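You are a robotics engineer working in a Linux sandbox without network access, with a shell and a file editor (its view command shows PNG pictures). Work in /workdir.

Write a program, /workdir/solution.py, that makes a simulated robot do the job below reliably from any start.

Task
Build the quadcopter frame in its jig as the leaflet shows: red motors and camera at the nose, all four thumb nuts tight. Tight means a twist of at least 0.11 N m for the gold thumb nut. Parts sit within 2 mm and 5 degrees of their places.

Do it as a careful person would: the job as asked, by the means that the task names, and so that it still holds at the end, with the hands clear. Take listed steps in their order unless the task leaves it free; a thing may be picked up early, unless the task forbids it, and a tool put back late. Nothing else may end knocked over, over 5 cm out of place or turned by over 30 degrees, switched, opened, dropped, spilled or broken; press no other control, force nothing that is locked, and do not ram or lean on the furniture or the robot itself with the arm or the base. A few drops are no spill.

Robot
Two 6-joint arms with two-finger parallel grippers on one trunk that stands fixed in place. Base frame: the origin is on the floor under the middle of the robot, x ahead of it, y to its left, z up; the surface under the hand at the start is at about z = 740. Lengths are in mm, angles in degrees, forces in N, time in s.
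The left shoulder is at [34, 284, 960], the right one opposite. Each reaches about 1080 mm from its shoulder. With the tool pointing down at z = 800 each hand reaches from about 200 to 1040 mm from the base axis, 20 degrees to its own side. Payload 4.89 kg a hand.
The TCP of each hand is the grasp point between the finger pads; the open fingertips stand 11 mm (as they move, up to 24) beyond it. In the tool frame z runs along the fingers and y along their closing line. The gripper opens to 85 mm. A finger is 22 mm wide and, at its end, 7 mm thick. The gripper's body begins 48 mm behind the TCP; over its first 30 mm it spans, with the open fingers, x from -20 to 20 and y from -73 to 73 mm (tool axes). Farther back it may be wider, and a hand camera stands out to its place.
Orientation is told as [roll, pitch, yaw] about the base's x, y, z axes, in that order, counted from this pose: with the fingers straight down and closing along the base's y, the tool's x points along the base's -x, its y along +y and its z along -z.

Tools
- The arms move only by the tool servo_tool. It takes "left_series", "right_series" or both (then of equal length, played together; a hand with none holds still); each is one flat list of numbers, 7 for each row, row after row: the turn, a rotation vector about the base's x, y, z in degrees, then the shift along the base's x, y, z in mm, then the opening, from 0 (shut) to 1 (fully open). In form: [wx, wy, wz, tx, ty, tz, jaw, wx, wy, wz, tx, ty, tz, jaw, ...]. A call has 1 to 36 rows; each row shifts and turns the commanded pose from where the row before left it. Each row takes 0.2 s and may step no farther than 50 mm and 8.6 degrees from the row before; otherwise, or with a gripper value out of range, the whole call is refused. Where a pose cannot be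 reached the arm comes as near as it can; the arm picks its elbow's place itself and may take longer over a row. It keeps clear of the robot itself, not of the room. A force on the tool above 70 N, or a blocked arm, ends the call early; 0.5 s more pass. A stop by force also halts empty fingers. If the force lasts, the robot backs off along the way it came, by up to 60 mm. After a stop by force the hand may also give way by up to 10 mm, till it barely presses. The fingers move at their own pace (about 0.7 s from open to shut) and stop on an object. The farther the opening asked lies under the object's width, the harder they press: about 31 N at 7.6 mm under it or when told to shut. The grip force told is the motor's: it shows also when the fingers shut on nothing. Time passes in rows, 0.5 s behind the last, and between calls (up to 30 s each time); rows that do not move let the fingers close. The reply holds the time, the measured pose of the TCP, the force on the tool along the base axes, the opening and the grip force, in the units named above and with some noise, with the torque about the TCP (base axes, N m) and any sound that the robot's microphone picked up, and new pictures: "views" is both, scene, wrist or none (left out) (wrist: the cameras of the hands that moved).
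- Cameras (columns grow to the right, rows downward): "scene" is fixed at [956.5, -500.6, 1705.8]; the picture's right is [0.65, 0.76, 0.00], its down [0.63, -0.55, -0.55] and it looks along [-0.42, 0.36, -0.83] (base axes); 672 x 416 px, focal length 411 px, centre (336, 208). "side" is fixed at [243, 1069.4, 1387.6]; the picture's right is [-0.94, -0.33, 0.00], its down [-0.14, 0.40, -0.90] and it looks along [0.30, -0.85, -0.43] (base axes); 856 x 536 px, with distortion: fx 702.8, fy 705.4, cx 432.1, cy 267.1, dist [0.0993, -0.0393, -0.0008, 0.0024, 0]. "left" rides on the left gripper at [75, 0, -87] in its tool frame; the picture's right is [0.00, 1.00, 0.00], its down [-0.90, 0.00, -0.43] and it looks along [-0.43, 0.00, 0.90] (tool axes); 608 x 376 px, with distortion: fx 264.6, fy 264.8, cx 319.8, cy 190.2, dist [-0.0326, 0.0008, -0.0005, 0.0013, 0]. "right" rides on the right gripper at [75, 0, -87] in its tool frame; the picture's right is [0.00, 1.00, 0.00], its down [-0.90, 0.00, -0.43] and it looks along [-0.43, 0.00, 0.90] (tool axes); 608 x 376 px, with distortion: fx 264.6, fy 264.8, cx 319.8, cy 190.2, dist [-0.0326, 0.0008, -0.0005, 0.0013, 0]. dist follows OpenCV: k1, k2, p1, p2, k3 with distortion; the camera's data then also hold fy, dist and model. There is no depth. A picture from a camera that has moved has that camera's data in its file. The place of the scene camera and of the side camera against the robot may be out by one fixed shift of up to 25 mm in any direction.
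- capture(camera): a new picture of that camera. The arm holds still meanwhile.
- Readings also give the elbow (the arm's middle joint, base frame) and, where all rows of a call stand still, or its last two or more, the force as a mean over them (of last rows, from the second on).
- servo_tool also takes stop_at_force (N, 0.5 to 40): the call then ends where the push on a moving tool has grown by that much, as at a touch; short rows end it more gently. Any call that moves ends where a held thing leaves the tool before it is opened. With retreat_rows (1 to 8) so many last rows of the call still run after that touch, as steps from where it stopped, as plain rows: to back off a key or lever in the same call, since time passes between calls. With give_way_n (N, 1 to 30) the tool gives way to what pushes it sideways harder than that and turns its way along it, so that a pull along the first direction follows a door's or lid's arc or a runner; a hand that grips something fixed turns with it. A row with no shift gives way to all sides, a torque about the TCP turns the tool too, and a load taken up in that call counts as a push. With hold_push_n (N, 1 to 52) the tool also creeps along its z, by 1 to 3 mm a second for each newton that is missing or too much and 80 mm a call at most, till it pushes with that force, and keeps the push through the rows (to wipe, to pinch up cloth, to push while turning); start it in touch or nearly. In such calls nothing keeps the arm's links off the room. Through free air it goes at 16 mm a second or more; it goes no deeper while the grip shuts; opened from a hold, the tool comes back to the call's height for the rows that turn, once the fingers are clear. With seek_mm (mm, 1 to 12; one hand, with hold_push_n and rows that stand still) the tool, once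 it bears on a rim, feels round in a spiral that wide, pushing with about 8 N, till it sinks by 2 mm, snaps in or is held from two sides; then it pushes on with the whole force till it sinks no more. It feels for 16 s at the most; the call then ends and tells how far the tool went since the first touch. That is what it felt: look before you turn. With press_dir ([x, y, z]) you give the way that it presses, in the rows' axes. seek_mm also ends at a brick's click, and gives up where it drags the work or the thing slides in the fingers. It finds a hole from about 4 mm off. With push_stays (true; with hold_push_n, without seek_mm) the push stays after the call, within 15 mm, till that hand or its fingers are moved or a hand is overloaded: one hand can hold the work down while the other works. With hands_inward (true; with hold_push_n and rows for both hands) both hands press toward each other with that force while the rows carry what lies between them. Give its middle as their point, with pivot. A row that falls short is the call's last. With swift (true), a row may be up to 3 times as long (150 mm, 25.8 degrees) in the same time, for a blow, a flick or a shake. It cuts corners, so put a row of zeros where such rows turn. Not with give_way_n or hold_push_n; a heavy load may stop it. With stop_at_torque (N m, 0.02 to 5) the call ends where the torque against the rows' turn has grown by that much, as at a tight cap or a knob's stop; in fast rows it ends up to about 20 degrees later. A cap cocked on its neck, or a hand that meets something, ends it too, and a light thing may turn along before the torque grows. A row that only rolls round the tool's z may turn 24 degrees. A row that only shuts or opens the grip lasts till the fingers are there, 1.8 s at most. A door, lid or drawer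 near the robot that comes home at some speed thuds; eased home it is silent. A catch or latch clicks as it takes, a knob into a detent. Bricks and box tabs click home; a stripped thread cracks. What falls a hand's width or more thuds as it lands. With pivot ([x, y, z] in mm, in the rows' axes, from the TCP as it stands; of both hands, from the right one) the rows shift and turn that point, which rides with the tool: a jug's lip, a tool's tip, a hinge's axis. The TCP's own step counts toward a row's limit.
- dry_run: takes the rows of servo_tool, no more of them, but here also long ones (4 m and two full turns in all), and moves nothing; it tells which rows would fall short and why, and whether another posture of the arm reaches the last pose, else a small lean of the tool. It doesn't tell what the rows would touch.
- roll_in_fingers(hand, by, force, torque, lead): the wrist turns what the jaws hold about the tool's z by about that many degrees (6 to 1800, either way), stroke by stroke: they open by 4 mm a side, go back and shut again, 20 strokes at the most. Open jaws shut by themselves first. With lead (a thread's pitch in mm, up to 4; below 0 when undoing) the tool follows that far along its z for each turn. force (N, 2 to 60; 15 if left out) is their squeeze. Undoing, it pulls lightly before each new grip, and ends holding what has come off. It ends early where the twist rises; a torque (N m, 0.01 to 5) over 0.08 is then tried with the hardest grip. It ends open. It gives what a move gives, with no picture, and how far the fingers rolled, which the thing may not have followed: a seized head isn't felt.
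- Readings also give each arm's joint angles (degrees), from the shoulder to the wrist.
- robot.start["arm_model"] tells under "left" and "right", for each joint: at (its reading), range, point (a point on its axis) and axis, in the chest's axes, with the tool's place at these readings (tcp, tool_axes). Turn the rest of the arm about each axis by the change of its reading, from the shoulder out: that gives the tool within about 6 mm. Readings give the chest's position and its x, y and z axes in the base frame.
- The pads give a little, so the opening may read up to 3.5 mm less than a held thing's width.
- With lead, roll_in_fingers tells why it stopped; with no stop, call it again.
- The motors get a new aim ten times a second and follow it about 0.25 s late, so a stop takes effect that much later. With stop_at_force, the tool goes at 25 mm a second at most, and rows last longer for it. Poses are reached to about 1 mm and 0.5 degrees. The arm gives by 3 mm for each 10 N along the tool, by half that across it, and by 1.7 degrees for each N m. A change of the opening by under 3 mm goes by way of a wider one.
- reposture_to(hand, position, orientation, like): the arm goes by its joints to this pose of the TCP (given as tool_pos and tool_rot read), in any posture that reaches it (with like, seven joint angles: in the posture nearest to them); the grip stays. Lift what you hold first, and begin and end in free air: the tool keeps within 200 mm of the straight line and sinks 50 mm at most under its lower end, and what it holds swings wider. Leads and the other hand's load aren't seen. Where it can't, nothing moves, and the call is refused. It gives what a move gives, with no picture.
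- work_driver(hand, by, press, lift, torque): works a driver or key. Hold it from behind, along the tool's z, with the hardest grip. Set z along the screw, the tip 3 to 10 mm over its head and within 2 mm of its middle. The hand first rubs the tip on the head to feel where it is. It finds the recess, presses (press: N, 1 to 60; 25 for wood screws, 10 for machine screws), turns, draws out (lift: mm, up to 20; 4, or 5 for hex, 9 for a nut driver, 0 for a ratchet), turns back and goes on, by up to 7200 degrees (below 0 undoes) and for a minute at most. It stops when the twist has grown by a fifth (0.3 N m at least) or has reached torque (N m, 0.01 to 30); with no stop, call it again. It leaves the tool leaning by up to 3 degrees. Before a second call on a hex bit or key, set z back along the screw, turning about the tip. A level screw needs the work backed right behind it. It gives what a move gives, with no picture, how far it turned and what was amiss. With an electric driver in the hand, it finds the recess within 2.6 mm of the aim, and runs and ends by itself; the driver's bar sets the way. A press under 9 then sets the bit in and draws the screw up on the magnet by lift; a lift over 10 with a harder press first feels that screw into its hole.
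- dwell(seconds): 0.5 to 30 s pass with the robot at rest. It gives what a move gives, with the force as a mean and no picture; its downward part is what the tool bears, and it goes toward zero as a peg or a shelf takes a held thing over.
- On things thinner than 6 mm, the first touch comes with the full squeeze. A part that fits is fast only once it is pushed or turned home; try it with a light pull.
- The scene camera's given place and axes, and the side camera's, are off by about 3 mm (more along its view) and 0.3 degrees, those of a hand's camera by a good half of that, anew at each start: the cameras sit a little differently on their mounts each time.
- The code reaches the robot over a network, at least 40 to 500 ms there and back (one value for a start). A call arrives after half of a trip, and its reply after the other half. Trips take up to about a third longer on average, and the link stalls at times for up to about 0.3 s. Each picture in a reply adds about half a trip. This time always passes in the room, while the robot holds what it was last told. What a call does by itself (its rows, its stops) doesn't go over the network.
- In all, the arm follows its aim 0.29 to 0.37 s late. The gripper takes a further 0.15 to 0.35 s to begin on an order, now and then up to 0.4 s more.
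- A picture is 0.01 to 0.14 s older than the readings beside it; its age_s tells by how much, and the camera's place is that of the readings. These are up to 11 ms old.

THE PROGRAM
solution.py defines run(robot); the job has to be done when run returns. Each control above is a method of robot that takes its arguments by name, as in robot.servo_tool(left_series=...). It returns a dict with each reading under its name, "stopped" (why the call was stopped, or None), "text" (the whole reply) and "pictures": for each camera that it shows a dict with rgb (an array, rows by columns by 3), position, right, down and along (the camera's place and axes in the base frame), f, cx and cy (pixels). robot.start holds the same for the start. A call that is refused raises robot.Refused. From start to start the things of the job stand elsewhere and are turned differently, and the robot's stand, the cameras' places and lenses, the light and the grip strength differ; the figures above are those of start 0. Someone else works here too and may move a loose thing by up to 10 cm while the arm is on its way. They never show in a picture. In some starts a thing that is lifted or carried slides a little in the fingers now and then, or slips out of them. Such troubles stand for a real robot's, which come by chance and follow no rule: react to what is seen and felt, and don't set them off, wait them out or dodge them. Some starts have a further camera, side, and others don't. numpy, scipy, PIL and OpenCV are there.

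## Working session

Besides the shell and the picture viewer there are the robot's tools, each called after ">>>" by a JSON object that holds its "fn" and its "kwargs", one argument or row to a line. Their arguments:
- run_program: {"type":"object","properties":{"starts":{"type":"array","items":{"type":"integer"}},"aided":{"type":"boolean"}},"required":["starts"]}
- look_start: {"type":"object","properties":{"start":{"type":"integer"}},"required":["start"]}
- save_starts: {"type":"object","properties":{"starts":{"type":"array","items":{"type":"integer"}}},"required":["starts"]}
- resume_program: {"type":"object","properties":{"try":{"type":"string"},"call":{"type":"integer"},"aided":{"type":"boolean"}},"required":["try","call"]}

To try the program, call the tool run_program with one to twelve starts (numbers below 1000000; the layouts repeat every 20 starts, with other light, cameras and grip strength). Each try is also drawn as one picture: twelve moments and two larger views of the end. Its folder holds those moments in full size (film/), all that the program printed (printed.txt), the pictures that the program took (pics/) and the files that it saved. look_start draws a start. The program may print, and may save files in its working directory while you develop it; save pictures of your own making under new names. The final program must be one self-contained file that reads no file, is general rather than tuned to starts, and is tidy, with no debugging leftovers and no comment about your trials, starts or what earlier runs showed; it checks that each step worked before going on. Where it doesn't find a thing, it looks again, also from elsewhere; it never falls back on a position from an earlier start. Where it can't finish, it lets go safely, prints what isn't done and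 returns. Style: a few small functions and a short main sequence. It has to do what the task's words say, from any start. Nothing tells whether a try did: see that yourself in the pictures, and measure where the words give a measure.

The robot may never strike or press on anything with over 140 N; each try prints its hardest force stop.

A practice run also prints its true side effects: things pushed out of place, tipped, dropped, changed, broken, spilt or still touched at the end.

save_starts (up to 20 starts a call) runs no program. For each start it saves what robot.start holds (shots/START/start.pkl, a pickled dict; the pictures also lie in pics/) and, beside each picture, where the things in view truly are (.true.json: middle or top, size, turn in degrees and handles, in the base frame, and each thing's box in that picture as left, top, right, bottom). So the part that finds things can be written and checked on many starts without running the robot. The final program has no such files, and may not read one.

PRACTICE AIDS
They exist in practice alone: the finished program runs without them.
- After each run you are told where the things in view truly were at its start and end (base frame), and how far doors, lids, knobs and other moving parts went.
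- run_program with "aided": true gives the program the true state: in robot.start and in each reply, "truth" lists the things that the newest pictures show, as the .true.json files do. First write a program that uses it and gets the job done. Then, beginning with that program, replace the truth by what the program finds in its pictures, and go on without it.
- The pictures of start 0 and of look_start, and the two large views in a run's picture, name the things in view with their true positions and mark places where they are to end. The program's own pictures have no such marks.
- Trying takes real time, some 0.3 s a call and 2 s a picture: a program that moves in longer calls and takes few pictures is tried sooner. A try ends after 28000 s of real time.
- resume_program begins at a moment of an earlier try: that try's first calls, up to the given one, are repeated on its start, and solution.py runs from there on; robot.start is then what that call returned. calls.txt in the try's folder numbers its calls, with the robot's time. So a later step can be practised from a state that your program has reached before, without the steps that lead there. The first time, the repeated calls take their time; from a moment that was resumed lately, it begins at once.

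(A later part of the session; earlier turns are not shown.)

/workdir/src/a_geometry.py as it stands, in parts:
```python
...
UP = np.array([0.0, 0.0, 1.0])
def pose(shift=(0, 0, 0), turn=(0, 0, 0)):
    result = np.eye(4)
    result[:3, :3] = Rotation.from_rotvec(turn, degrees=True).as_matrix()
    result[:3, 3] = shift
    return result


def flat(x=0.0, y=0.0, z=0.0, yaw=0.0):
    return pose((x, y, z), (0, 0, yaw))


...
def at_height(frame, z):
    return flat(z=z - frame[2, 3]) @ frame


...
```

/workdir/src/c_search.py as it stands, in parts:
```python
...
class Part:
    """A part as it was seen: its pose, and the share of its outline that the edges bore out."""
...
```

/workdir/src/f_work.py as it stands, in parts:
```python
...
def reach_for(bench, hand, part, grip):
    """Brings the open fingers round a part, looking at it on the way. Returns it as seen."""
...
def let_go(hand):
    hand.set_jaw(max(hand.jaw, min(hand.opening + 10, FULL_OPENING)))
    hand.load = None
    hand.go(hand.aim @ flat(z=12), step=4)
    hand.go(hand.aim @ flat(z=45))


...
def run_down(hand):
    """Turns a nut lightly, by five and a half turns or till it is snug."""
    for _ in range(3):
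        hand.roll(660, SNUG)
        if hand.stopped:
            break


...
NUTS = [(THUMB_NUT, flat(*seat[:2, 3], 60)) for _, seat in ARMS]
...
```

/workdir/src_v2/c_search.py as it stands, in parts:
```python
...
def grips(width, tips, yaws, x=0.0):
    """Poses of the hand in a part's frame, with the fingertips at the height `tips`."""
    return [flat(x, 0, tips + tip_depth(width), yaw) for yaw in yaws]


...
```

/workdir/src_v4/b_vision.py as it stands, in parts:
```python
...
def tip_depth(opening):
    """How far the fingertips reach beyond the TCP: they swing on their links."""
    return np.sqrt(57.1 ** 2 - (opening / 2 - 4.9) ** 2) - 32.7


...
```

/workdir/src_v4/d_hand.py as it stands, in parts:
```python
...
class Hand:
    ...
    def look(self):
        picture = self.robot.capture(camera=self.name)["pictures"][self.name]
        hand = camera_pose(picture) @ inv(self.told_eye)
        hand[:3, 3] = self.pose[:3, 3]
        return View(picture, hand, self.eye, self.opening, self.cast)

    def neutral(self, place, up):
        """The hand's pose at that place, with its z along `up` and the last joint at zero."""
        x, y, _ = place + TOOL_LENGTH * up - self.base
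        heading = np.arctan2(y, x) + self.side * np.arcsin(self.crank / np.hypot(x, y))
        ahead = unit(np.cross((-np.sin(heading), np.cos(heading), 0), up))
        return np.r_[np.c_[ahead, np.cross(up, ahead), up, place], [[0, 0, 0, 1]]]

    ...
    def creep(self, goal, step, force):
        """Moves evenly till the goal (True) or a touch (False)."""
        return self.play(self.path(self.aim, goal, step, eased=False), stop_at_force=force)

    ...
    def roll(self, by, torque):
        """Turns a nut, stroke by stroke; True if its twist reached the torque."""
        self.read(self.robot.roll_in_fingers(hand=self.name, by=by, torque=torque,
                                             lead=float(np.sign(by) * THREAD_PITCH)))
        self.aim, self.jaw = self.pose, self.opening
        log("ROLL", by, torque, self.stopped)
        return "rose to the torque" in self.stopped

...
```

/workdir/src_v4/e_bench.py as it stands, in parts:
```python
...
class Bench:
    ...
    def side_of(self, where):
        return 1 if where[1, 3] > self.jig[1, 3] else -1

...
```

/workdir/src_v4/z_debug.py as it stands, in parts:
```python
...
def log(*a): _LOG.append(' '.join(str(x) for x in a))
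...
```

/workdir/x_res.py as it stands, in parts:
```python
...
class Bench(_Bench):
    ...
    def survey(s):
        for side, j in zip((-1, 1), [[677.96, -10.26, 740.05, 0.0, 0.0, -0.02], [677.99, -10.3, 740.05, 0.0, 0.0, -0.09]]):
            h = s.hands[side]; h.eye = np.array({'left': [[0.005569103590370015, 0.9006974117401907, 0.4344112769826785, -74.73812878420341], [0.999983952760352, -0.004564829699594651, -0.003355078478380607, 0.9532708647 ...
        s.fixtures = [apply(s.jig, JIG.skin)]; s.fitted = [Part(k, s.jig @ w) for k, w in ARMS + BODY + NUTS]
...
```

```bash
cd /workdir && cat src/a_geometry.py; cat x_exp.py x_end.py x_res.py src/z_debug.py mk.sh
```

```text
"""Builds the quadcopter frame in its jig, in the leaflet's order.

Each hand camera is calibrated on the jig. Parts are found by their colours and measured by
fitting their outlines to a picture's edges: on the table, in the fingers and on the frame.
Lengths are in mm, angles in degrees, forces in N; a pose is a 4 x 4 matrix.
"""
from dataclasses import dataclass, replace
from functools import cached_property
from itertools import product

import cv2
import numpy as np
from numpy.linalg import inv, norm
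from scipy.optimize import least_squares
from scipy.spatial import KDTree
from scipy.spatial.transform import Rotation


class Trouble(Exception):
    """A step that could not be done."""


# ---------------------------------------------------------------- poses

UP = np.array([0.0, 0.0, 1.0])


def pose(shift=(0, 0, 0), turn=(0, 0, 0)):
    result = np.eye(4)
    result[:3, :3] = Rotation.from_rotvec(turn, degrees=True).as_matrix()
    result[:3, 3] = shift
    return result


def flat(x=0.0, y=0.0, z=0.0, yaw=0.0):
    return pose((x, y, z), (0, 0, yaw))


def leaning(angle):
    return pose(turn=(0, angle, 0))


def apply(frame, points):
    return np.asarray(points, float) @ frame[:3, :3].T + frame[:3, 3]


def turn_of(frame):
    return Rotation.from_matrix(frame[:3, :3]).as_rotvec(degrees=True)


def yaw_of(frame):
    return np.degrees(np.arctan2(frame[1, 0], frame[0, 0]))


def tilt_of(frame):
    return np.degrees(np.arccos(np.clip(frame[2, 2], -1, 1)))


def at_height(frame, z):
    return flat(z=z - frame[2, 3]) @ frame


def blend(one, other, share):
    """A pose between two that are turned much alike."""
    mixed = one + share * (other - one)
    return pose(mixed[:3, 3], turn_of(mixed))


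def apart(one, other):
    """The level distance between two poses."""
    return norm(one[:2, 3] - other[:2, 3])


def unlike(one, other):
    """How far two poses differ, in mm; a degree counts about as much as a millimetre."""
    return norm((one - other) * (40, 40, 40, 1))


def wrap(angle):
    return (angle + 180) % 360 - 180


def unit(vectors):
    return vectors / (norm(vectors, axis=-1, keepdims=True) + 1e-9)


# ---------------------------------------------------------------- shapes

def polygon(corners, rounding=0.3):
    """An anticlockwise outline with rounded corners."""
    corners = np.array(corners, float)
    before = corners + rounding * unit(np.roll(corners, 1, 0) - corners)
    after = corners + rounding * unit(np.roll(corners, -1, 0) - corners)
    t = np.linspace(0, 1, 7)[:, None, None]
    curves = (1 - t) ** 2 * before + 2 * t * (1 - t) * corners + t ** 2 * after
    return curves.transpose(1, 0, 2).reshape(-1, 2)


def mirrored(upper, rounding=0.3):
    """An outline given by its half at y > 0, in the order of rising x."""
    return polygon([(x, -y) for x, y in upper] + upper[::-1], rounding)


def oblong(x0, x1, half_width, rounding=0.3, y=0.0):
    return mirrored([(x0, half_width), (x1, half_width)], rounding) + (0, y)


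def disc(x, y, radius):
    angles = np.linspace(0, 2 * np.pi, 36, endpoint=False)
    return np.c_[x + radius * np.cos(angles), y + radius * np.sin(angles)]


@dataclass
class Prism:
    """An upright piece of a shape, or a hole in it. Its rim is sampled every `step` mm."""
    outline: np.ndarray
    bottom: float
    top: float
    step: float = 1.5
    hole: bool = False

    def rim(self):
        """Rows of x, y, the normal toward the air, bottom and top."""
        ring = np.vstack([self.outline, self.outline[:1]])
        run = np.r_[0, np.cumsum(norm(np.diff(ring, axis=0), axis=1))]
        stations = np.linspace(0, run[-1], int(run[-1] / self.step), endpoint=False)
        behind, here, ahead = (
            np.stack([np.interp((stations + lead) % run[-1], run, axis) for axis in ring.T], 1)
            for lead in (-0.4, 0, 0.4))
        normals = unit(ahead - behind)[:, ::-1] * ((-1, 1) if self.hole else (1, -1))
        return np.c_[here, normals, np.tile((self.bottom, self.top), (len(here), 1))]


class Shape:
    """A rigid thing made of prisms, listed from the bottom up."""
    CELLS_PER_MM = 4

    def __init__(self, *prisms):
        rims = [prism.rim() for prism in prisms]
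        self.rims = np.vstack(rims)
        self.next_rims = np.vstack([np.roll(rim, -1, 0) for rim in rims])
        self.corners = np.vstack([self.rims[:, [0, 1, 4]], self.rims[:, [0, 1, 5]]])
        outlines = np.vstack([prism.outline for prism in prisms])
        self.origin = outlines.min(0) - 1
        self.tops = np.full(self.cells(outlines.max(0) + 1)[::-1], -1e3, np.float32)
        self.bottoms = np.zeros_like(self.tops)
        for upper, lower in zip(prisms, prisms[::-1]):
            cv2.fillPoly(self.tops, [self.cells(upper.outline)], -1e3 if upper.hole else upper.top)
            cv2.fillPoly(self.bottoms, [self.cells(lower.outline)], lower.bottom)

    def cells(self, points):
        return np.round((points[..., :2] - self.origin) * self.CELLS_PER_MM).astype(np.int32)

    def holds(self, points):
        """Which points lie inside the shape."""
        cells = np.clip(self.cells(points), 0, np.array(self.tops.shape[::-1]) - 1)
        index, z = (cells[..., 1], cells[..., 0]), points[..., 2]
        return (self.bottoms[index] <= z) & (z <= self.tops[index])

    @cached_property
    def skin(self):
        """Points on the rims and, every 4 mm, on the top faces."""
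        tops = self.tops[::4 * self.CELLS_PER_MM, ::4 * self.CELLS_PER_MM].T
        faces = np.c_[self.origin + 4 * np.argwhere(tops >= 0), tops[tops >= 0]]
        return np.vstack([self.corners, faces])

    def edges(self, eye):
        """Points and directions of the edges seen from the point `eye`."""
        facing, next_facing = (((eye[:2] - rims[:, :2]) * rims[:, 2:4]).sum(1) > 0
                               for rims in (self.rims, self.next_rims))
        lower, upper = np.split(self.corners, 2)
        middle, half = (upper + lower) / 2, (upper - lower) / 2
        toward = np.sign(eye - middle) * UP
        near, far = middle + toward * half, middle - toward * half
        outward = np.c_[self.rims[:, 2:4], np.zeros(len(near))]
        level = np.cross(UP, outward)
        tall = norm(unit(near - eye) - unit(far - eye), axis=1) > 0.025
        groups = [(near, level, ~facing | tall), (far, level, facing)]
        groups += [(middle + share * half, toward, tall & (facing != next_facing))
                   for share in (-0.6, -0.2, 0.2, 0.6)]
        points, along, beside = np.split(np.vstack(
            [np.c_[points, along, points + 0.5 * outward + 0.2 * toward][chosen]
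             for points, along, chosen in groups]), 3, axis=1)
        rays = beside[:, None] + unit(eye - beside)[:, None] * np.arange(0, 45, 1.5)[:, None]
        seen = ~self.holds(rays).any(1)
        return points[seen], along[seen]


CORNERS = [(1, 1), (1, -1), (-1, 1), (-1, -1)]
STUDS = [(38 * sx, 20 * sy) for sx, sy in CORNERS]


def holes(places, bottom, top, radius=2.4):
    return [Prism(disc(x, y, radius), bottom, top, 1.0, hole=True) for x, y in places]


# The jig's frame lies on the table under its middle, with x toward the tail.
JIG = Shape(
    Prism(oblong(-137, 137, 137), 0, 10, 12),
    Prism(oblong(-72, 72, 35), 10, 20, np.inf),
    Prism(mirrored([(-63.5, 7), (-54.8, 40.2), (-44, 43), (-22.4, 25),
                    (22.4, 25), (44, 43), (54.8, 40.2), (63.5, 7)], 5), 20, 22.5, 3),
    Prism(polygon([(-60.5, 0), (-50.9, -12.3), (-50.9, 12.3)]), 23, 23),
    *[Prism(disc(107.45 * sx, 102.6 * sy, 14.9), 10, 22.5, 3) for sx, sy in CORNERS],
    *[Prism(oblong(x - 4.9, x + 4.9, 10.9), 20, 26.3, 2) for x in (-67.4, 67.4)],
    *[Prism(oblong(-12.9, 12.9, 4.9, y=y), 20, 26.3, 2) for y in (-30.35, 30.35)])
ARM = Shape(
    Prism(mirrored([(-8.7, 8), (25.5, 8), (36, 6.5), (86, 6.5), (102.5, 17), (122, 17), (132, 7)],
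                   4), 0, 5.7),
    *holes([(0, 0), (17, 0)], 0, 5.7),
    Prism(oblong(39.3, 47, 4.9, 1), 6, 9.5, 1.0),
    Prism(oblong(66.5, 78, 6.5), 6, 7.5, np.inf),
    Prism(disc(112.8, 0, 16.6), 8, 25.8, 3),
    Prism(disc(112.8, 0, 2.8), 25.8, 41, np.inf))
STACK = Shape(
    Prism(mirrored([(-47, 27), (-26.2, 27), (-18, 22.4), (18, 22.4), (26.2, 27), (47, 27)], 4), 0, 2),
    *holes(STUDS, 0, 2),
    Prism(oblong(-19.8, 19.8, 19.8, 4), 18.5, 19.5),
    *[Prism(oblong(x - 2.3, x + 2.3, 4.9), 19.5, 22.7) for x in (-16, 16)])
DECK = Shape(
    Prism(oblong(-46.9, 46.9, 26.9, 6), 0, 2.2),
    *holes(STUDS, 0, 2.2),
    Prism(oblong(-25, 25, 15), 2.2, 3.7))
MOUNT_BAR = [Prism(oblong(-7.9, 7.9, 26.8, 6.8), 0.5, 25.5), *holes([(0, 20), (0, -20)], 0, 25.5)]
LENS, HOUSING = Prism(oblong(20, 28, 6), 7, 17, np.inf), Prism(oblong(6, 21, 12, 1.5), 0.7, 23.2)
CAMERA_MOUNT = Shape(LENS, HOUSING, *MOUNT_BAR)
CAMERA_BAR = Shape(LENS, replace(HOUSING, step=np.inf), *MOUNT_BAR)
CAMERA_HOUSING = Shape(LENS, HOUSING, replace(MOUNT_BAR[0], step=np.inf))
TAIL_MOUNT = Shape(
    Prism(oblong(6, 32, 13.2, 2), 2, 19.5), Prism(oblong(12.5, 29.7, 8.5), 19.5, 24.4), *MOUNT_BAR)
NUT = Shape(Prism(disc(0, 0, 7.25), 1, 11.6, 1.0), *holes([(0, 0)], 0, 11.6, 2.2))
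NUTS_ON_DECK = Shape(*[Prism(disc(x, y, 7.25), 3.5, 14.1, 1.0) for x, y in STUDS])
NUT_MOUTH = Shape(*holes([(0, 0)], 11.6, 11.6, 2.3))
# The leaflet leans back from the middle of its front edge; it is taken as a solid wedge.
LEAFLET_WIDTH = 420.0
LEAFLET = Shape(*[Prism(oblong(x, 193, LEAFLET_WIDTH / 2), 0, 2 * x, 10) for x in range(0, 136, 5)])


def run(robot):
    bench = Bench(robot); bench.survey()
    kind, seat = NUTS[0]; hand = bench.hands[1]
    place = (hand.jig @ seat)[:3, 3]
    def note(label):
        hand.look()
        t = min((t for t in robot.truth if 'nut' in t['name']), key=lambda t: norm(np.array(t['centre'][:2]) - place[:2]))
        log("EXP", label, t['yaw'], hand.stopped[:110], round(hand.pose[2, 3], 1))
    where = hand.neutral(place, UP) @ flat(yaw=90)
    part = reach_for(bench, hand, Part(kind, where), kind.grips[0]); note('start')
    hand.roll(660, 0.04); note('0.04')
    for tq in (0.07, 0.09, 0.11, 0.18, 0.18):
        hand.roll(120, tq); note(tq)
    for speed, dz in ((3, 0), (8, 0), (8, 0), (23, 0), (23, 0), (23, 0), (8, 4), (23, 4), (8, -2.5), (23, -2.5)):
        part = best_fit([hand.look()], kind, [part.where])
        goal = flat(z=dz) @ part.where @ kind.grips[0].where
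        hand.go(goal); hand.set_jaw(0)
        hand.play([goal @ flat(yaw=-speed * (i + 1)) for i in range(max(72 // speed, 6))], stop_at_torque=0.2)
        note(f"speed {speed} dz {dz}")
        hand.set_jaw(26)
    let_go(hand)


_withdraw = withdraw
def withdraw(bench, hand):
    if len(bench.fitted) == 12 and hand.side == 1:
        views = bench.look_around(bench.jig[:3, 3] + (0, 1, 0))
        deck = best_fit(views, FRAME, [hand.jig @ BODY[-1][1]]); F = deck.where @ inv(BODY[-1][1])
        out = [np.round(fmt(inv(hand.jig) @ F)[[0, 1, 5]], 1)]
        for kind, seat in ARMS:
            part = best_fit(views, kind, [F @ seat])
            out.append(np.round(fmt(inv(F @ seat @ flat(62.5)) @ part.where @ flat(62.5))[[0, 1, 5]], 1))
        log("END", *out)
    _withdraw(bench, hand)


_Bench = Bench
class Bench(_Bench):
    def __init__(s, robot):
        st = dict(robot.dwell(seconds=0.5)); st["arm_model"] = {'left': {'at': [10.83, 1.75, 0.0, 97.54, 99.29, 89.99, 10.81], 'range': [[-170.0, 170.0], [-95.0, 112.0], [0.0, 0.0], [2.0, 164.0], [-66.0, 273.0], [-170.0, 170.0], [-175.0, 175.0]], 'point': [[60.0, 420.0, 0.0], [34.1, 284.5, 0.0], [34.1, 284.5, 0.0], [71.4, 410.7, 424.8], [451.4, 338.0, 361.5], [427.5, 213.3, 361.5], [525.7, 194.5, 261.5]], 'axis': [[0.0, 0.0, -1.0], [0.1878, 0.9822, 0.0], [0.0, 0.0, 0.0], [0.1878, 0.9822, 0.0], [-0.1878, -0.9822, 0.0], [0.9822, -0.1878, 0.0], [0.0, 0.0001, 1.0]], 'slides': [False, False, False, False, False, False, False], 'tcp': [525.7, 194.5, 119.5], 'tool_axes': [[-1.0, 0.0003, 0.0], [0.0002, 1.0, -0.0001], [0.0, -0.0001, -1.0]]}, 'right': {'at': [-7.06, 9.51, 0.0, 86.49, 96.11, 90.17, -7.08], 'range': [[-170.0, 170.0], [-95.0, 112.0], [0.0, 0.0], [2.0, 164.0], [-66.0, 273.0], [-170.0, 170.0], [-175.0, 175.0]], 'point':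 [[60.0, -420.0, 0.0], [77.0, -283.0, 0.0], [77.0, -283.0, 0.0], [130.5, -421.7, 419.2], [517.4, -469.6, 378.2], [533.0, -343.6, 378.2], [632.4, -356.2, 278.4]], 'axis': [[0.0, 0.0, 1.0], [0.1229, 0.9924, 0.0], [0.0, 0.0, 0.0], [0.1229, 0.9924, 0.0], [-0.1229, -0.9924, 0.0], [-0.9924, 0.1229, -0.0019], [0.0015, -0.0031, -1.0]], 'slides': [False, False, False, False, False, False, False], 'tcp': [632.6, -356.6, 136.3], 'tool_axes': [[-1.0, -0.0003, -0.0015], [-0.0003, 1.0, -0.0031], [0.0015, -0.0031, -1.0]]}}; st.setdefault("chest position", [0, 0, 960])
        st["pictures"] = {n: robot.capture(camera=n)["pictures"][n] for n in ("left", "right")}
        robot.start = st; _Bench.__init__(s, robot)
    def survey(s):
        for side, j in zip((-1, 1), [[677.96, -10.26, 740.05, 0.0, 0.0, -0.02], [677.99, -10.3, 740.05, 0.0, 0.0, -0.09]]):
            h = s.hands[side]; h.eye = np.array({'left': [[0.005569103590370015, 0.9006974117401907, 0.4344112769826785, -74.73812878420341], [0.999983952760352, -0.004564829699594651, -0.003355078478380607, 0.9532708647885082], [-0.0010388970026532498, 0.43442299066041085, -0.9007083800424436, 88.0626299477336], [0.0, 0.0, 0.0, 1.0]], 'right': [[0.0005001761682907752, 0.9019087714853987, 0.43192628739346267, -74.39179123459634], [0.9999995332534516, -9.406998415001647e-05, -0.0009615839626323125, -0.21838267413333312], [-0.0008266297114087177, 0.4319265667547407, -0.9019083975741568, 86.9674578240661], [0.0, 0.0, 0.0, 1.0]]}[h.name]); s.jig = h.jig = flat(*j[:3], j[5]); h.jaw = min(h.opening, 85)
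        s.fixtures = [apply(s.jig, JIG.skin)]; s.fitted = [Part(k, s.jig @ w) for k, w in ARMS + BODY + NUTS]
STEPS = STEPS[12:]


import pickle as _pk, time as _tm, traceback as _tb
np.set_printoptions(precision=2,suppress=True,linewidth=200)
_LOG=[]; _VIEWS=[]; _N=[0]
def fmt(T): return np.r_[T[:3,3],Rotation.from_matrix(T[:3,:3]).as_euler('xyz',degrees=True)]
def log(*a): _LOG.append(' '.join(str(x) for x in a))
class _Spy:
    def __init__(s,r): s._r=r; s.start=r.start; s.Refused=r.Refused; s.truth=r.start.get('truth')
    def __getattr__(s,k):
        f=getattr(s._r,k)
        def g(**kw):
            r=f(**kw); _N[0]+=1
            if r.get('truth'): s.truth=r['truth']
            if k!='capture':
                h='left' if ('left_series' in kw or kw.get('hand')=='left') else 'right'
                ser=kw.get(h+'_series'); o={a:b for a,b in kw.items() if 'series' not in a}
                known=('stopped','text','t','pictures','truth','chest position','chest axes')
                ex={a:b for a,b in r.items() if a not in known and not a.startswith(('left_','right_','left joints','right joints'))}
                d=np.array(ser).reshape(-1,7) if ser else None
                log(f"  #{_N[0]} {r['t']} {h[0]} {k[:5]}",'' if d is None else f"n{len(d)} d{d[:,3:6].sum(0)} j{d[-1,6]*85:.0f}",o or '','->',r[h+'_tool_pos'],r[h+'_tool_rot'],'F',r[h+'_ft_force'],'M',r[h+'_wrist_torque'],'w',r[h+'_width'],r[h+'_grasp_force'],(r['stopped'] or '')[:90],{a:b for a,b in ex.items() if not a.startswith('stopped')} or '')
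            return r
        return g
_look=Hand.look
def _spy_look(s,*a,**k):
    v=_look(s,*a,**k); v.index=len(_VIEWS)
    _VIEWS.append(dict(call=_N[0],name=s.name,cast=s.cast,hand=v.hand,eye=v.eye,opening=v.opening,f=v.focal[0],fy=v.focal[1],cx=v.centre[0],cy=v.centre[1],dist=v.dist,png=cv2.imencode('.png',v.rgb)[1],truth=s.robot.truth))
    log(f'  #{_N[0]} view {v.index}'); return v
Hand.look=_spy_look
_run=run
def run(robot):
    t=_tm.process_time()
    try: _run(_Spy(robot))
    except Exception: log(_tb.format_exc()); print(_tb.format_exc()[-900:])
    finally:
        log('cpu',_tm.process_time()-t)
        open('log.txt','w').write('\n'.join(_LOG)+'\n'); _pk.dump(_VIEWS,open('views.pkl','wb'))
#!/bin/bash
cd /workdir; cat src/[a-y]_*.py $@ src/z_debug.py > solution.py
```

```bash
cd /workdir && cat src/b_vision.py src/c_search.py
```

```text
# ---------------------------------------------------------------- measuring in pictures

OPPONENT_COLOURS = np.array([[0.33, 0.34, 0.33], [0.7, -0.7, 0], [0.45, 0.45, -0.9]], np.float32)
MAT_TINT = -0.18 - 0.1j


def tip_depth(opening):
    """How far the fingertips reach beyond the TCP: they swing on their links."""
    return np.sqrt(57.1 ** 2 - (opening / 2 - 4.9) ** 2) - 32.7


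def gripper_boxes(opening):
    """The gripper as boxes (low corner, high corner) in the hand's frame, z upward."""
    half, tip = opening / 2, -tip_depth(opening)
    side = [((-12, half - 0.5, tip - 0.5), (12, half + 9, tip + 40)),
            ((-9, half + 7, tip + 7), (9, half + 17, tip + 40)),
            ((-21, half - 3, tip + 34), (21, half + 36, 60)),
            ((-21, half - 22, tip + 45), (21, half + 36, 60))]
    other_side = [((a[0], -b[1], a[2]), (b[0], -a[1], b[2])) for a, b in side]
    return np.array(side + other_side + [((-32, -45, 44), (32, 45, 80))])


def sample(image, pixels):
    """The image's values at a 2-D array of pixels."""
    pixels = pixels.astype(np.float32)
    return cv2.remap(image, pixels[..., 0], pixels[..., 1], cv2.INTER_CUBIC,
                     borderMode=cv2.BORDER_REPLICATE)


def tints_of(rgb):
    """Colours as complex numbers that don't change with brightness; the angle is the hue."""
    red, green, blue = np.moveaxis(np.log(cv2.GaussianBlur(rgb + 6.0, (0, 0), 0.7)), -1, 0)
    return red - green + 1j * (green - blue)


def colour_cast(rgb):
    """The tint that grey has in this picture, judged by the blue mat."""
    tints = tints_of(rgb)[rgb[..., 1] > 90]
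    warmth = tints.real + tints.imag
    mat = tints[warmth < np.percentile(warmth, 15) + 0.1]
    return complex(np.median(mat.real), np.median(mat.imag)) - MAT_TINT


class View:
    """A hand camera's picture, with the hand's pose and opening and the camera's pose on it."""

    def __init__(self, picture, hand, eye, opening, cast):
        self.rgb, self.hand, self.eye, self.opening = picture["rgb"], hand, eye, opening
        self.focal = np.array([picture["f"], picture.get("fy", picture["f"])])
        self.centre = np.array([picture["cx"], picture["cy"]])
        self.dist = picture.get("dist", np.zeros(5))
        self.opponent = cv2.GaussianBlur(self.rgb @ OPPONENT_COLOURS.T, (0, 0), 0.7)
        self.tints = tints_of(self.rgb) - cast

    @property
    def camera(self):
        return self.hand @ self.eye

    def distort(self, ideal):
        k1, k2, p1, p2, k3 = self.dist
        x, y = ideal[..., 0], ideal[..., 1]
        r = x * x + y * y
        gain = 1 + r * (k1 + r * (k2 + r * k3))
        return np.stack([x * gain + 2 * p1 * x * y + p2 * (r + 2 * x * x),
                         y * gain + 2 * p2 * x * y + p1 * (r + 2 * y * y)], -1)

    def pixels(self, points):
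        local = apply(inv(self.camera), points)
        ideal = np.clip(local[..., :2] / np.maximum(local[..., 2:], 1), -2, 2)
        return self.distort(ideal) * self.focal + self.centre

    def on_level(self, pixels, z):
        """Where the pixels' rays meet the height z."""
        ideal = seen = (np.asarray(pixels, float) - self.centre) / self.focal
        for _ in range(6):
            ideal = ideal + seen - self.distort(ideal)
        rays = ideal @ self.camera[:3, :2].T + self.camera[:3, 2]
        return self.camera[:3, 3] + rays * (z - self.camera[2, 3]) / np.minimum(rays[..., 2:], -0.05)

    def shows(self, points):
        """Which points lie inside the picture and not behind the gripper."""
        pixels = self.pixels(points)
        inside = ((pixels > 3) & (pixels < np.array(self.rgb.shape[1::-1]) - 4)).all(-1)
        rays = apply(inv(self.hand), points) - self.eye[:3, 3] + 1e-9
        for box in gripper_boxes(self.opening):
            cuts = (box - self.eye[:3, 3]) / rays[..., None, :]
            inside &= np.maximum(cuts.min(-2).max(-1), 0) >= np.minimum(cuts.max(-2).min(-1), 1)
        return inside

    @cached_property
    def open(self):
        """1 for the pixels that look past the gripper, else 0."""
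        rows, columns = self.rgb.shape[:2]
        coarse = np.mgrid[1.5:columns:4, 1.5:rows:4].T
        past = self.shows(self.on_level(coarse, self.camera[2, 3] - 300))
        return cv2.resize(past.astype(np.float32), (columns, rows), interpolation=cv2.INTER_NEAREST)

    @cached_property
    def edge_field(self):
        """Each pixel's edge as a vector: up to 1 long, at twice the angle of the edge's normal."""
        slope = cv2.Sobel(self.opponent, -1, 1, 0) + 1j * cv2.Sobel(self.opponent, -1, 0, 1)
        field = ((slope / 8) ** 2).sum(-1)
        field *= self.open / (np.abs(field) + 30)
        return np.dstack([field.real, field.imag])

    def outline(self, shape, where):
        """The shape's visible edge points, their pixels, and the edges' normals in the picture."""
        points, along = shape.edges((inv(where) @ self.camera)[:3, 3])
        shown = self.shows(apply(where, points))
        points, along = points[shown], along[shown]
        pixels = self.pixels(apply(where, points))
        ahead = self.pixels(apply(where, points + 0.1 * along))
        return points, pixels, unit(ahead - pixels)[:, ::-1] * (1, -1)

    def edges_near(self, pixels, normals, reach):
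        """The distance along each normal to the likeliest edge in reach; NaN where there is none."""
        if not len(pixels):
            return np.zeros(0)
        steps = np.arange(-reach - 1, reach + 1.1, 0.5)
        profiles = sample(self.opponent, pixels[:, None] + normals[:, None] * steps[:, None])
        slope = norm(profiles[:, 2:] - profiles[:, :-2], axis=-1)
        before, here, after = slope[:, :-2], slope[:, 1:-1], slope[:, 2:]
        steps = steps[2:-2]
        peak = (here >= before) & (here > after) & (here > 2.5 + 0.025 * profiles[:, 2:-2, 0])
        best = np.arange(len(pixels)), (peak * here * np.exp(-0.7 * (steps / reach) ** 2)).argmax(1)
        fine = 0.25 * (before - after) / np.minimum(before - 2 * here + after, -1e-6)
        return np.where(peak[best], steps[best[1]] + fine[best], np.nan)

    def support(self, shape, where):
        """The share of the shape's visible outline that lies on edges."""
        _, pixels, normals = self.outline(shape, where)
        return np.sum(np.abs(self.edges_near(pixels, normals, 2)) < 1) / max(len(pixels), 30)


def fit_edges(views, shape, place, spread, reaches):
    """The values for which place(values) lays the shape on the views' edges.

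    Each value is expected within about its `spread` of zero.
    """
    spread = np.array(spread, float)
    scaled = np.zeros(len(spread))
    for reach in reaches:
        where, matches = place(scaled * spread), []
        for view in views:
            points, pixels, normals = view.outline(shape, where)
            offsets = view.edges_near(pixels, normals, reach)
            found = np.isfinite(offsets)
            targets = pixels + normals * offsets[:, None]
            matches.append((view, points[found], targets[found], normals[found]))

        def misfit(trial):
            moved = place(trial * spread)
            errors = np.concatenate([((view.pixels(apply(moved, points)) - targets) * normals).sum(1)
                                     for view, points, targets, normals in matches])
            softened = np.sign(errors) * np.sqrt(np.log1p((4 * errors / reach) ** 2)) * reach / 4
            return np.r_[softened, trial]

        scaled = least_squares(misfit, scaled, method="lm", ftol=1e-4).x
    return scaled * spread


def measure(views, shape, guess, spread, pivot=(0, 0, 0)):
    """A shape's pose and its support. `spread` frees shifts, and turns about a point of it."""
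    middle = pose(apply(guess, pivot))

    def place(values):
        return middle @ pose(values[:3], values[3:]) @ inv(middle) @ guess

    where = place(fit_edges(views, shape, place, spread, (5, 4, 3, 2, 2)))
    return where, np.mean([view.support(shape, where) for view in views])


# ---------------------------------------------------------------- searching in pictures

TABLE = 740.0
LEVEL, ANY_WAY = (5, 5, 0.02, 0.02, 0.02, 5), (5, 5, 5, 10, 10, 10)


@dataclass
class Colour:
    """A range of hues and of their strength."""
    hues: tuple
    least: float
    most: float = np.inf

    def mask(self, view):
        low, high = self.hues
        hue, strength = np.angle(view.tints, deg=True), np.abs(view.tints)
        inside = ((hue - low) % 360 <= high - low) & (self.least <= strength) & (strength < self.most)
        return (inside & (view.opponent[..., 0] > 25)) * view.open


RED, ORANGE, GOLD = Colour((-25, 20), 0.25), Colour((30, 62), 0.55), Colour((64, 105), 0.2)
GREEN, BLUE = Colour((110, 170), 0.15), Colour((212, 255), 0.3)
WOOD, GREY = Colour((42, 70), 0.22, 0.65), Colour((0, 360), 0, 0.1)


@dataclass(eq=False)
class Grip:
    """The hand's pose in a part's frame, the width gripped, and how far the pads overlap it."""
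    where: np.ndarray
    width: float
    overlap: float = 8.0


def from_above(width, tips, yaws, x=0.0):
    """Upright grips with the fingertips at the height `tips`."""
    return [Grip(flat(x, 0, tips + tip_depth(width), yaw), width) for yaw in yaws]


def from_all_round(width, middle, yaws, roll=0):
    """Grips at any lean that close on a point, with the pads' middles or their corners."""
    for yaw, lean in product(yaws, range(-180, 180, 15)):
        turned = flat(*middle, yaw) @ pose(turn=(roll, 0, 0)) @ leaning(lean)
        for aside, depth in product((-6, 0, 6), (1, 4, 8)):
            where = turned @ pose((aside, 0, tip_depth(width) - depth))
            yield Grip(where, width, min(depth, 11 - abs(aside)))


@dataclass(eq=False)
class Kind:
    """A sort of part. Its mark is a round patch of colour; `turns` leave its shape the same.

    It is fitted with one of its `grips`, and set upright with one of its `pinches`.
    """
    name: str
    shape: Shape
    colour: Colour
    mark: tuple
    mark_radius: float
    grips: list
    pinches: list
    turns: tuple = (0,)


ACROSS, ALONG, ANY_TURN = (0, 180), (90, 270), tuple(range(0, 360, 15))
ARM_PLUG = (43, 0, 9)
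BAR_PINCHES = [(54, (0, 0, 13), ACROSS), (16, (0, 21, 13), ALONG), (16, (0, -21, 13), ALONG)]
RED_ARM = Kind("red motor arm", ARM, RED, (113, 0, 18), 18, from_above(13, 1, [0], 58),
               [(13, (64, 0, 3), ACROSS), (33, (113, 0, 18), ANY_TURN[::2])])
BLUE_ARM = replace(RED_ARM, name="blue motor arm", colour=BLUE)
FLIGHT_STACK = Kind("flight stack", STACK, GREEN, (0, 0, 19), 21, from_above(40, 5, ACROSS),
                    [(40, (0, 0, 14), ACROSS + ALONG), (54, (37, 0, 1), ACROSS),
                     (54, (-37, 0, 1), ACROSS)], ACROSS)
CAMERA = Kind("camera mount", CAMERA_MOUNT, GREEN, (4, 0, 14), 22, from_above(54, 11, ACROSS),
              [(36, (10, 0, 12), ALONG), *BAR_PINCHES])
TAIL = Kind("tail mount", TAIL_MOUNT, ORANGE, (6, 0, 14), 24, from_above(54, 11, ACROSS),
            [(40, (12, 0, 11), ALONG), *BAR_PINCHES])
TOP_DECK = Kind("top deck", DECK, GREY, (0, 0, 3), 32,
                from_above(54, -6, ACROSS) + from_above(54, 0.3, ACROSS),
                [(54, (x, 0, 1), ACROSS) for x in (-25, 0, 25)], ACROSS)
THUMB_NUT = Kind("thumb nut", NUT, GOLD, (0, 0, 7), 8, from_above(15, 3.5, ANY_TURN),
                 [(15, (0, 0, 6.5), ANY_TURN), (12, (0, 0, 6), ACROSS, 90)], ANY_TURN)
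FRAME = replace(TOP_DECK, name="frame", shape=NUTS_ON_DECK)
KIT = {RED_ARM: 2, BLUE_ARM: 2, FLIGHT_STACK: 1, CAMERA: 1, TAIL: 1, TOP_DECK: 1, THUMB_NUT: 4}


def patches(view, colour, radius, z):
    """The middles of the patches of about that radius at the height z."""
    reach = 1.4 * (view.camera[2, 3] - z)
    x, y = np.mgrid[-reach:reach:radius / 4, -reach:reach:radius / 4]
    grid = np.dstack([x + view.camera[0, 3], y + view.camera[1, 3], np.full_like(x, z)])
    coloured = sample(colour.mask(view), view.pixels(grid))
    answer = cv2.GaussianBlur(coloured, (0, 0), 2.4) - cv2.GaussianBlur(coloured, (0, 0), 5.5)
    return grid[(answer > 0.18) & (answer == cv2.dilate(answer, np.ones((11, 11))))]


def largest_patch(view, colour, z, low, high):
    """The corners of a colour's largest patch at the height z, between two corners of an area."""
    rows, columns = view.rgb.shape[:2]
    points = view.on_level(np.mgrid[:columns, :rows].T, z)[..., :2].astype(np.float32)
    mask = (colour.mask(view) * ((low < points) & (points < high)).all(-1)).astype(np.uint8)
    for operation in (cv2.MORPH_CLOSE, cv2.MORPH_OPEN):
        mask = cv2.morphologyEx(mask, operation, np.ones((3, 3)))
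    contours, _ = cv2.findContours(mask, cv2.RETR_EXTERNAL, cv2.CHAIN_APPROX_NONE)
    outlines = [points[contour[:, 0, 1], contour[:, 0, 0]] for contour in contours]
    largest = max(outlines, key=cv2.contourArea, default=points[0, :1])
    return cv2.approxPolyDP(cv2.convexHull(largest), 6, True)[:, 0]


def likely_poses(view, kind, spot):
    """The few level poses, with the part's mark near the spot, that suit the edges best."""
    rims = kind.shape.rims[::len(kind.shape.rims) // 150 + 1]
    points, along = rims[:, [0, 1, 5]] - kind.mark, rims[:, [3, 2, 4]] * (-1, 1, 0)
    yaws = np.arange(0, 360 / len(kind.turns), 200 / norm(points[:, :2], axis=1).max())
    reach = 0.4 * kind.mark_radius * view.focal[0] / norm(spot - view.camera[:3, 3])
    shifts = np.mgrid[-reach:reach:11j, -reach:reach:11j].reshape(2, -1).T
    scores = np.zeros((len(yaws), len(shifts)))
    for score, yaw in zip(scores, yaws):
        pixels = view.pixels(apply(flat(*spot, yaw), points))
        ahead = unit(view.pixels(apply(flat(*spot, yaw), points + along)) - pixels) @ (1, -1j)
        score[:] = -(sample(view.edge_field, pixels + shifts[:, None]) @ (1, 1j) @ ahead ** 2).real
    best = scores.max(1)
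    peaks = np.flatnonzero((best >= np.roll(best, 1)) & (best >= np.roll(best, -1)))
    for turn in peaks[np.argsort(-best[peaks])][:3]:
        if best[turn] > max(0.7 * best.max(), 0.2 * len(points)):
            moved = view.on_level(view.pixels(spot) + shifts[scores[turn].argmax()], spot[2])
            yield flat(*moved, yaws[turn]) @ pose(np.negative(kind.mark))


def likeness(views, kind, count=80):
    """A rating of turns and places of a part's mark, by the colours and edges under its rims."""
    chosen = np.random.default_rng(0).choice(len(kind.shape.corners), count, replace=False)
    points = kind.shape.corners[chosen] - kind.mark
    along = np.tile(kind.shape.rims[:, [3, 2, 4]] * (-1, 1, 0), (2, 1))[chosen]
    maps = []
    for view in views:
        light = view.opponent[..., 0] / np.median(view.opponent[view.open > 0, 0])
        carbon = np.clip(2.4 - 3 * light, 0, 1) * view.open * (kind.shape in (ARM, STACK, DECK))
        layers = np.dstack([np.maximum(carbon, kind.colour.mask(view)), view.edge_field])
        maps.append(cv2.GaussianBlur(layers, (0, 0), 0.7) + cv2.GaussianBlur(layers, (0, 0), 3))

    def rate(turns, places):
        placed = np.vstack([points, points + along]) @ turns.transpose(0, 2, 1) + places[:, None]
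        rating = 0.05 * np.minimum(placed[..., 2].min(1) + 1 - TABLE, 0)
        for view, layers in zip(views, maps):
            pixels, ahead = np.split(view.pixels(placed), 2, axis=1)
            found, direction = sample(layers, pixels), unit(ahead - pixels) @ (1, -1j)
            edges = -(found[..., 1:] @ (1, 1j) * direction ** 2).real
            rating += (found[..., 0] + 2 * edges).mean(1) / len(views)
        return rating

    return rate


def tumbled_poses(views, kind, spot, count=300):
    """Some likely poses of a part that lies any way up, with its mark near the spot."""
    random, rate = np.random.default_rng(0), likeness(views, kind)
    turns = Rotation.random(20 * count, random).as_matrix()
    places = spot + random.normal(0, kind.mark_radius / 6, (len(turns), 3))
    best = np.argsort(-rate(turns, places))[:count]
    turns, places = turns[best], places[best]
    ratings = rate(turns, places)
    levers = norm(np.abs(kind.shape.corners - kind.mark).max(0) * (1 - np.eye(3)), axis=1)
    for step in np.geomspace(0.3, 0.04, 80) * kind.mark_radius:
        nudges = Rotation.from_rotvec(random.normal(0, step, (count, 3)) / levers).as_matrix()
        moved = places + random.normal(0, step, (count, 3)) * (0.5, 0.5, 1)
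        tried = rate(turns @ nudges, moved)
        won = tried > ratings
        turns[won], places[won], ratings[won] = (turns @ nudges)[won], moved[won], tried[won]
    found = []
    for best in np.argsort(-ratings):
        where = pose(places[best], turn_of(turns[best])) @ inv(pose(kind.mark))
        if len(found) < 6 and all(unlike(other @ flat(yaw=turn), where) > 20
                                  for other in found for turn in kind.turns):
            found.append(where)
    return found


@dataclass(eq=False)
class Part:
    """A part as it was seen: its pose, and the share of its outline that the edges bore out."""
    kind: Kind
    where: np.ndarray
    support: float = 1.0

    def points(self):
        return apply(self.where, self.kind.shape.skin)

    def mark(self):
        return apply(self.where, self.kind.mark)


def best_fit(views, kind, guesses, spread=LEVEL):
    """The part as measured from the guess that turns out best."""
    best = Part(kind, np.eye(4), -1.0)
    if kind is THUMB_NUT:
        spread = (*spread[:5], 0.01)
    for guess in guesses:
        part = Part(kind, *measure(views, kind.shape, guess, spread))
        if part.support > best.support + 0.02:
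            best = part
        if part.support > 0.88:
            break
    return best


def true_way_up(views, kind, where):
    """A nut and the camera mount look much the same upside down, but one piece stands higher."""
    def rise(piece):
        return fit_edges(views, piece, lambda z: where @ flat(z=z[0]), [3], (3, 3, 2, 2))[0]

    if kind is CAMERA:
        where, _ = measure(views, CAMERA_BAR, where, ANY_WAY, kind.mark)
        if rise(CAMERA_HOUSING) > 1:
            return where @ pose((0, 0, 26), (180, 0, 0))
    if kind is THUMB_NUT and tilt_of(where) < 45 and rise(NUT_MOUTH) > 0.5:
        return where @ pose((0, 0, 13), (180, 0, 0))
    return where


def stray_part(views, kind, ray, last):
    """A part that lies any way up with its mark on a ray. In doubt it lies as it was last."""
    agreement = sum(sample(kind.colour.mask(view), view.pixels(ray[None]))[0] for view in views)
    spot = np.average(ray, axis=0, weights=agreement ** 6 + 1e-6)
    turns = [turn_of(last)]
    if kind is THUMB_NUT:
        turns = [(0, 0, 0)] + [90 * flat(yaw=yaw)[:3, 0] for yaw in range(0, 360, 30)]
    guesses = [pose(spot, turn) @ inv(pose(kind.mark)) for turn in turns]
    if kind is not THUMB_NUT:
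        guesses += tumbled_poses(views, kind, spot)
    fits = [Part(kind, *measure(views, kind.shape, guess, ANY_WAY, kind.mark)) for guess in guesses]
    part = max(fits, key=lambda fit: fit.support + 0.03 * fit.where[:3, 2] @ last[:3, 2])
    return replace(part, where=true_way_up(views, kind, part.where))


def jig_in(view, board):
    """The jig's pose, given its board's corners; None unless its edges and red arrow are there."""
    (x, y), _, yaw = cv2.minAreaRect(board)
    for quarter in range(0, 360, 90):
        guess = flat(x, y, TABLE, yaw + quarter)
        where, support = measure([view], JIG, guess, (9, 9, 5, 0.3, 0.3, 5))
        arrow = sample(RED.mask(view), view.pixels(apply(where, [[(-54, -3, 23), (-54, 3, 23)]])))
        if support > 0.65 and arrow.max() > 0.5:
            return flat(*where[:3, 3], yaw_of(where))
    return None


def leaflet_in(view, jig):
    """The middle of the leaflet's front edge, x pointing to its back; None if it isn't seen."""
    corners = largest_patch(view, GREY, jig[2, 3], jig[:2, 3] + (140, -480), jig[:2, 3] + (400, 480))
    for one, other in zip(corners, np.roll(corners, -1, 0)):
        dx, dy = other - one
        if dy < 0 and abs(np.hypot(dx, dy) - LEAFLET_WIDTH) < 25:
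            return flat(*(one + other) / 2, jig[2, 3], np.degrees(np.arctan2(dx, -dy)))
    return None
```

```bash
cd /workdir && cat > x_exp.py <<'EOF'


def run(robot):
    bench = Bench(robot); bench.survey()
    for (kind, seat), tips in zip(NUTS, (1.0, 0.4, 1.6, 2.2)):
        hand = bench.hands[bench.side_of(bench.jig @ seat)]
        place = (hand.jig @ seat)[:3, 3]
        def note(label):
            hand.look()
            t = min((t for t in robot.truth if 'nut' in t['name']), key=lambda t: norm(np.array(t['centre'][:2]) - place[:2]))
            log("EXP", tips, label, t['yaw'], hand.stopped[:110], round(hand.pose[2, 3], 1))
        where = hand.neutral(place, UP) @ flat(yaw=90)
        part = reach_for(bench, hand, Part(kind, where), kind.grips[0])
        run_down(hand); note('snug')
        hand.creep(at_height(hand.aim, place[2] + tips + tip_depth(15)), 1, 4)
        for tq in (0.115, 0.15, 0.18):
            hand.roll(120, tq); note(tq)
        let_go(hand)
EOF
./mk.sh x_res.py x_exp.py; grep -h "ROLL\|roll_" runs/023_start51/log.txt 2>/dev/null | tail -40 | cut -c1-260; ls runs | tail -5
```

```text
  #400 1409.6 r roll_  {'hand': 'right', 'by': 120, 'torque': 0.135, 'lead': 0.7} -> [715.9, -31.3, 828.1] [-0.4, -0.3, -113.3] F [0.2, -0.7, 0.5] M [0.01, 0.02, 0.0] w 22.7 0.0  {'fingers rolled': 120.0, 'strokes': 2}
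ROLL 120 0.135 
  #401 1443.3 r roll_  {'hand': 'right', 'by': 120, 'torque': 0.125, 'lead': 0.7} -> [715.2, -30.8, 828.9] [-0.2, 0.1, -63.2] F [-0.4, -0.7, 0.4] M [0.0, 0.02, 0.01] w 22.7 0.0  {'fingers rolled': 120.0, 'strokes': 3}
ROLL 120 0.125 
  #402 1459.4 r roll_  {'hand': 'right', 'by': 120, 'torque': 0.12, 'lead': 0.7} -> [714.8, -30.6, 829.2] [0.0, 0.5, -51.9] F [-0.7, 0.0, -0.4] M [0.0, 0.02, -0.01] w 22.7 0.1 the twist at the wrist rose to the torque asked for {'fingers rolled': 44.0, 'stroke
ROLL 120 0.12 the twist at the wrist rose to the torque asked for
  #430 1525.5 l roll_  {'hand': 'left', 'by': 660, 'torque': 0.07, 'lead': 0.7} -> [640.6, 10.7, 827.5] [0.0, -0.2, -36.7] F [-0.4, -0.6, -0.1] M [0.01, -0.01, 0.0] w 22.6 0.1 the twist at the wrist rose to the torque asked for {'fingers rolled': 133.0, 'strok
ROLL 660 0.07 the twist at the wrist rose to the torque asked for
  #431 1535.6 l roll_  {'hand': 'left', 'by': 120, 'torque': 0.18, 'lead': 0.7} -> [640.7, 10.8, 827.3] [0.3, 0.1, -156.5] F [0.9, -0.5, 0.0] M [-0.02, 0.0, -0.02] w 22.6 0.0  {'fingers rolled': 120.0, 'strokes': 2}
ROLL 120 0.18 
  #432 1560.4 l roll_  {'hand': 'left', 'by': 120, 'torque': 0.15, 'lead': 0.7} -> [640.3, 10.7, 826.7] [-0.1, -0.1, -156.2] F [0.2, -0.5, -0.7] M [0.01, -0.04, 0.01] w 22.6 0.0  {'fingers rolled': 120.0, 'strokes': 2}
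ROLL 120 0.15 
  #433 1594.3 l roll_  {'hand': 'left', 'by': 120, 'torque': 0.135, 'lead': 0.7} -> [640.6, 10.8, 826.1] [-0.1, -0.2, -113.1] F [-0.5, 0.0, -0.5] M [-0.04, 0.02, 0.02] w 22.6 0.2  {'fingers rolled': 120.0, 'strokes': 3}
ROLL 120 0.135 
  #434 1609.7 l roll_  {'hand': 'left', 'by': 120, 'torque': 0.125, 'lead': 0.7} -> [640.7, 11.0, 825.8] [-0.1, -0.2, -98.5] F [1.0, 1.2, -0.5] M [-0.03, 0.01, -0.01] w 22.6 0.0 the twist at the wrist rose to the torque asked for {'fingers rolled': 37.0, 'stro
ROLL 120 0.125 the twist at the wrist rose to the torque asked for
  #447 1648.1 l roll_  {'hand': 'left', 'by': 660, 'torque': 0.07, 'lead': 0.7} -> [716.5, 9.3, 827.2] [0.1, 0.0, -63.9] F [0.0, 0.8, 0.1] M [0.0, -0.01, -0.01] w 23.0 0.1 the twist at the wrist rose to the torque asked for {'fingers rolled': 184.0, 'strokes':
ROLL 660 0.07 the twist at the wrist rose to the torque asked for
  #448 1667.1 l roll_  {'hand': 'left', 'by': 120, 'torque': 0.18, 'lead': 0.7} -> [716.7, 9.0, 827.2] [0.0, -0.1, -63.6] F [0.1, 0.2, 0.1] M [0.02, 0.02, -0.03] w 23.0 0.1  {'fingers rolled': 120.0, 'strokes': 3}
ROLL 120 0.18 
  #449 1693.2 l roll_  {'hand': 'left', 'by': 120, 'torque': 0.15, 'lead': 0.7} -> [716.5, 9.0, 826.9] [0.0, -0.3, -63.4] F [-0.4, -0.1, 0.6] M [-0.02, -0.01, -0.02] w 23.0 0.1 it turns too hard, or the strokes slip, at about 0.11 N m {'fingers rolled': 110.0,
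ROLL 120 0.15 it turns too hard, or the strokes slip, at about 0.11 N m
  #450 1719.2 l roll_  {'hand': 'left', 'by': 120, 'torque': 0.135, 'lead': 0.7} -> [716.5, 9.0, 826.5] [0.0, -0.1, -63.6] F [-0.2, -0.4, 0.3] M [-0.03, -0.01, 0.01] w 23.0 0.1 it turns too hard, or the strokes slip, at about 0.11 N m {'fingers rolled': 110.0,
ROLL 120 0.135 it turns too hard, or the strokes slip, at about 0.11 N m
  #451 1745.3 l roll_  {'hand': 'left', 'by': 120, 'torque': 0.125, 'lead': 0.7} -> [716.4, 8.8, 826.4] [0.0, -0.2, -63.5] F [-0.6, -0.2, 0.4] M [0.0, 0.02, -0.01] w 23.0 0.0  {'fingers rolled': 120.0, 'strokes': 4}
ROLL 120 0.125 
  #452 1772.0 l roll_  {'hand': 'left', 'by': 120, 'torque': 0.12, 'lead': 0.7} -> [716.4, 9.0, 826.2] [0.0, -0.1, -63.7] F [0.4, -0.2, 0.0] M [-0.02, 0.04, 0.04] w 22.3 0.1  {'fingers rolled': 120.0, 'strokes': 4}
ROLL 120 0.12 
  #453 1784.5 l roll_  {'hand': 'left', 'by': 120, 'torque': 0.115, 'lead': 0.7} -> [716.4, 9.0, 826.2] [0.0, -0.1, -72.3] F [0.7, 0.5, 0.3] M [-0.01, -0.02, -0.01] w 23.0 0.0 the twist at the wrist rose to the torque asked for {'fingers rolled': 0.0, 'strokes
ROLL 120 0.115 the twist at the wrist rose to the torque asked for
  #467 1828.7 r roll_  {'hand': 'right', 'by': 660, 'torque': 0.07, 'lead': 0.7} -> [639.0, -29.1, 828.7] [0.0, -0.1, -17.0] F [-0.2, -0.1, -0.1] M [0.01, 0.01, 0.01] w 22.9 0.1 the twist at the wrist rose to the torque asked for {'fingers rolled': 164.0, 'str
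ROLL 660 0.07 the twist at the wrist rose to the torque asked for
  #468 1853.2 r roll_  {'hand': 'right', 'by': 120, 'torque': 0.18, 'lead': 0.7} -> [638.9, -29.1, 828.7] [0.1, -0.1, -16.8] F [-0.2, -0.6, -0.1] M [0.03, 0.01, -0.03] w 22.9 0.1  {'fingers rolled': 120.0, 'strokes': 4}
ROLL 120 0.18 
  #469 1880.8 r roll_  {'hand': 'right', 'by': 120, 'torque': 0.15, 'lead': 0.7} -> [639.6, -29.7, 828.8] [0.2, -0.2, -16.5] F [0.2, 0.0, -0.3] M [-0.03, 0.02, 0.03] w 22.9 0.0 it turns too hard, or the strokes slip, at about 0.13 N m {'fingers rolled': 110.0,
ROLL 120 0.15 it turns too hard, or the strokes slip, at about 0.13 N m
  #470 1906.5 r roll_  {'hand': 'right', 'by': 120, 'torque': 0.135, 'lead': 0.7} -> [639.4, -29.6, 828.9] [0.3, -0.2, -16.3] F [0.4, -0.3, -0.1] M [0.02, 0.0, -0.02] w 22.9 0.0 it turns too hard, or the strokes slip, at about 0.12 N m {'fingers rolled': 110.0
ROLL 120 0.135 it turns too hard, or the strokes slip, at about 0.12 N m
  #471 1918.6 r roll_  {'hand': 'right', 'by': 120, 'torque': 0.125, 'lead': 0.7} -> [639.5, -29.7, 829.0] [0.3, -0.2, -20.1] F [0.5, 0.2, -1.2] M [0.0, -0.03, 0.0] w 22.9 0.1 the twist at the wrist rose to the torque asked for {'fingers rolled': 0.0, 'strokes
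ROLL 120 0.125 the twist at the wrist rose to the torque asked for
023_start49
023_start50
023_start51
024_start51
025_start51
```

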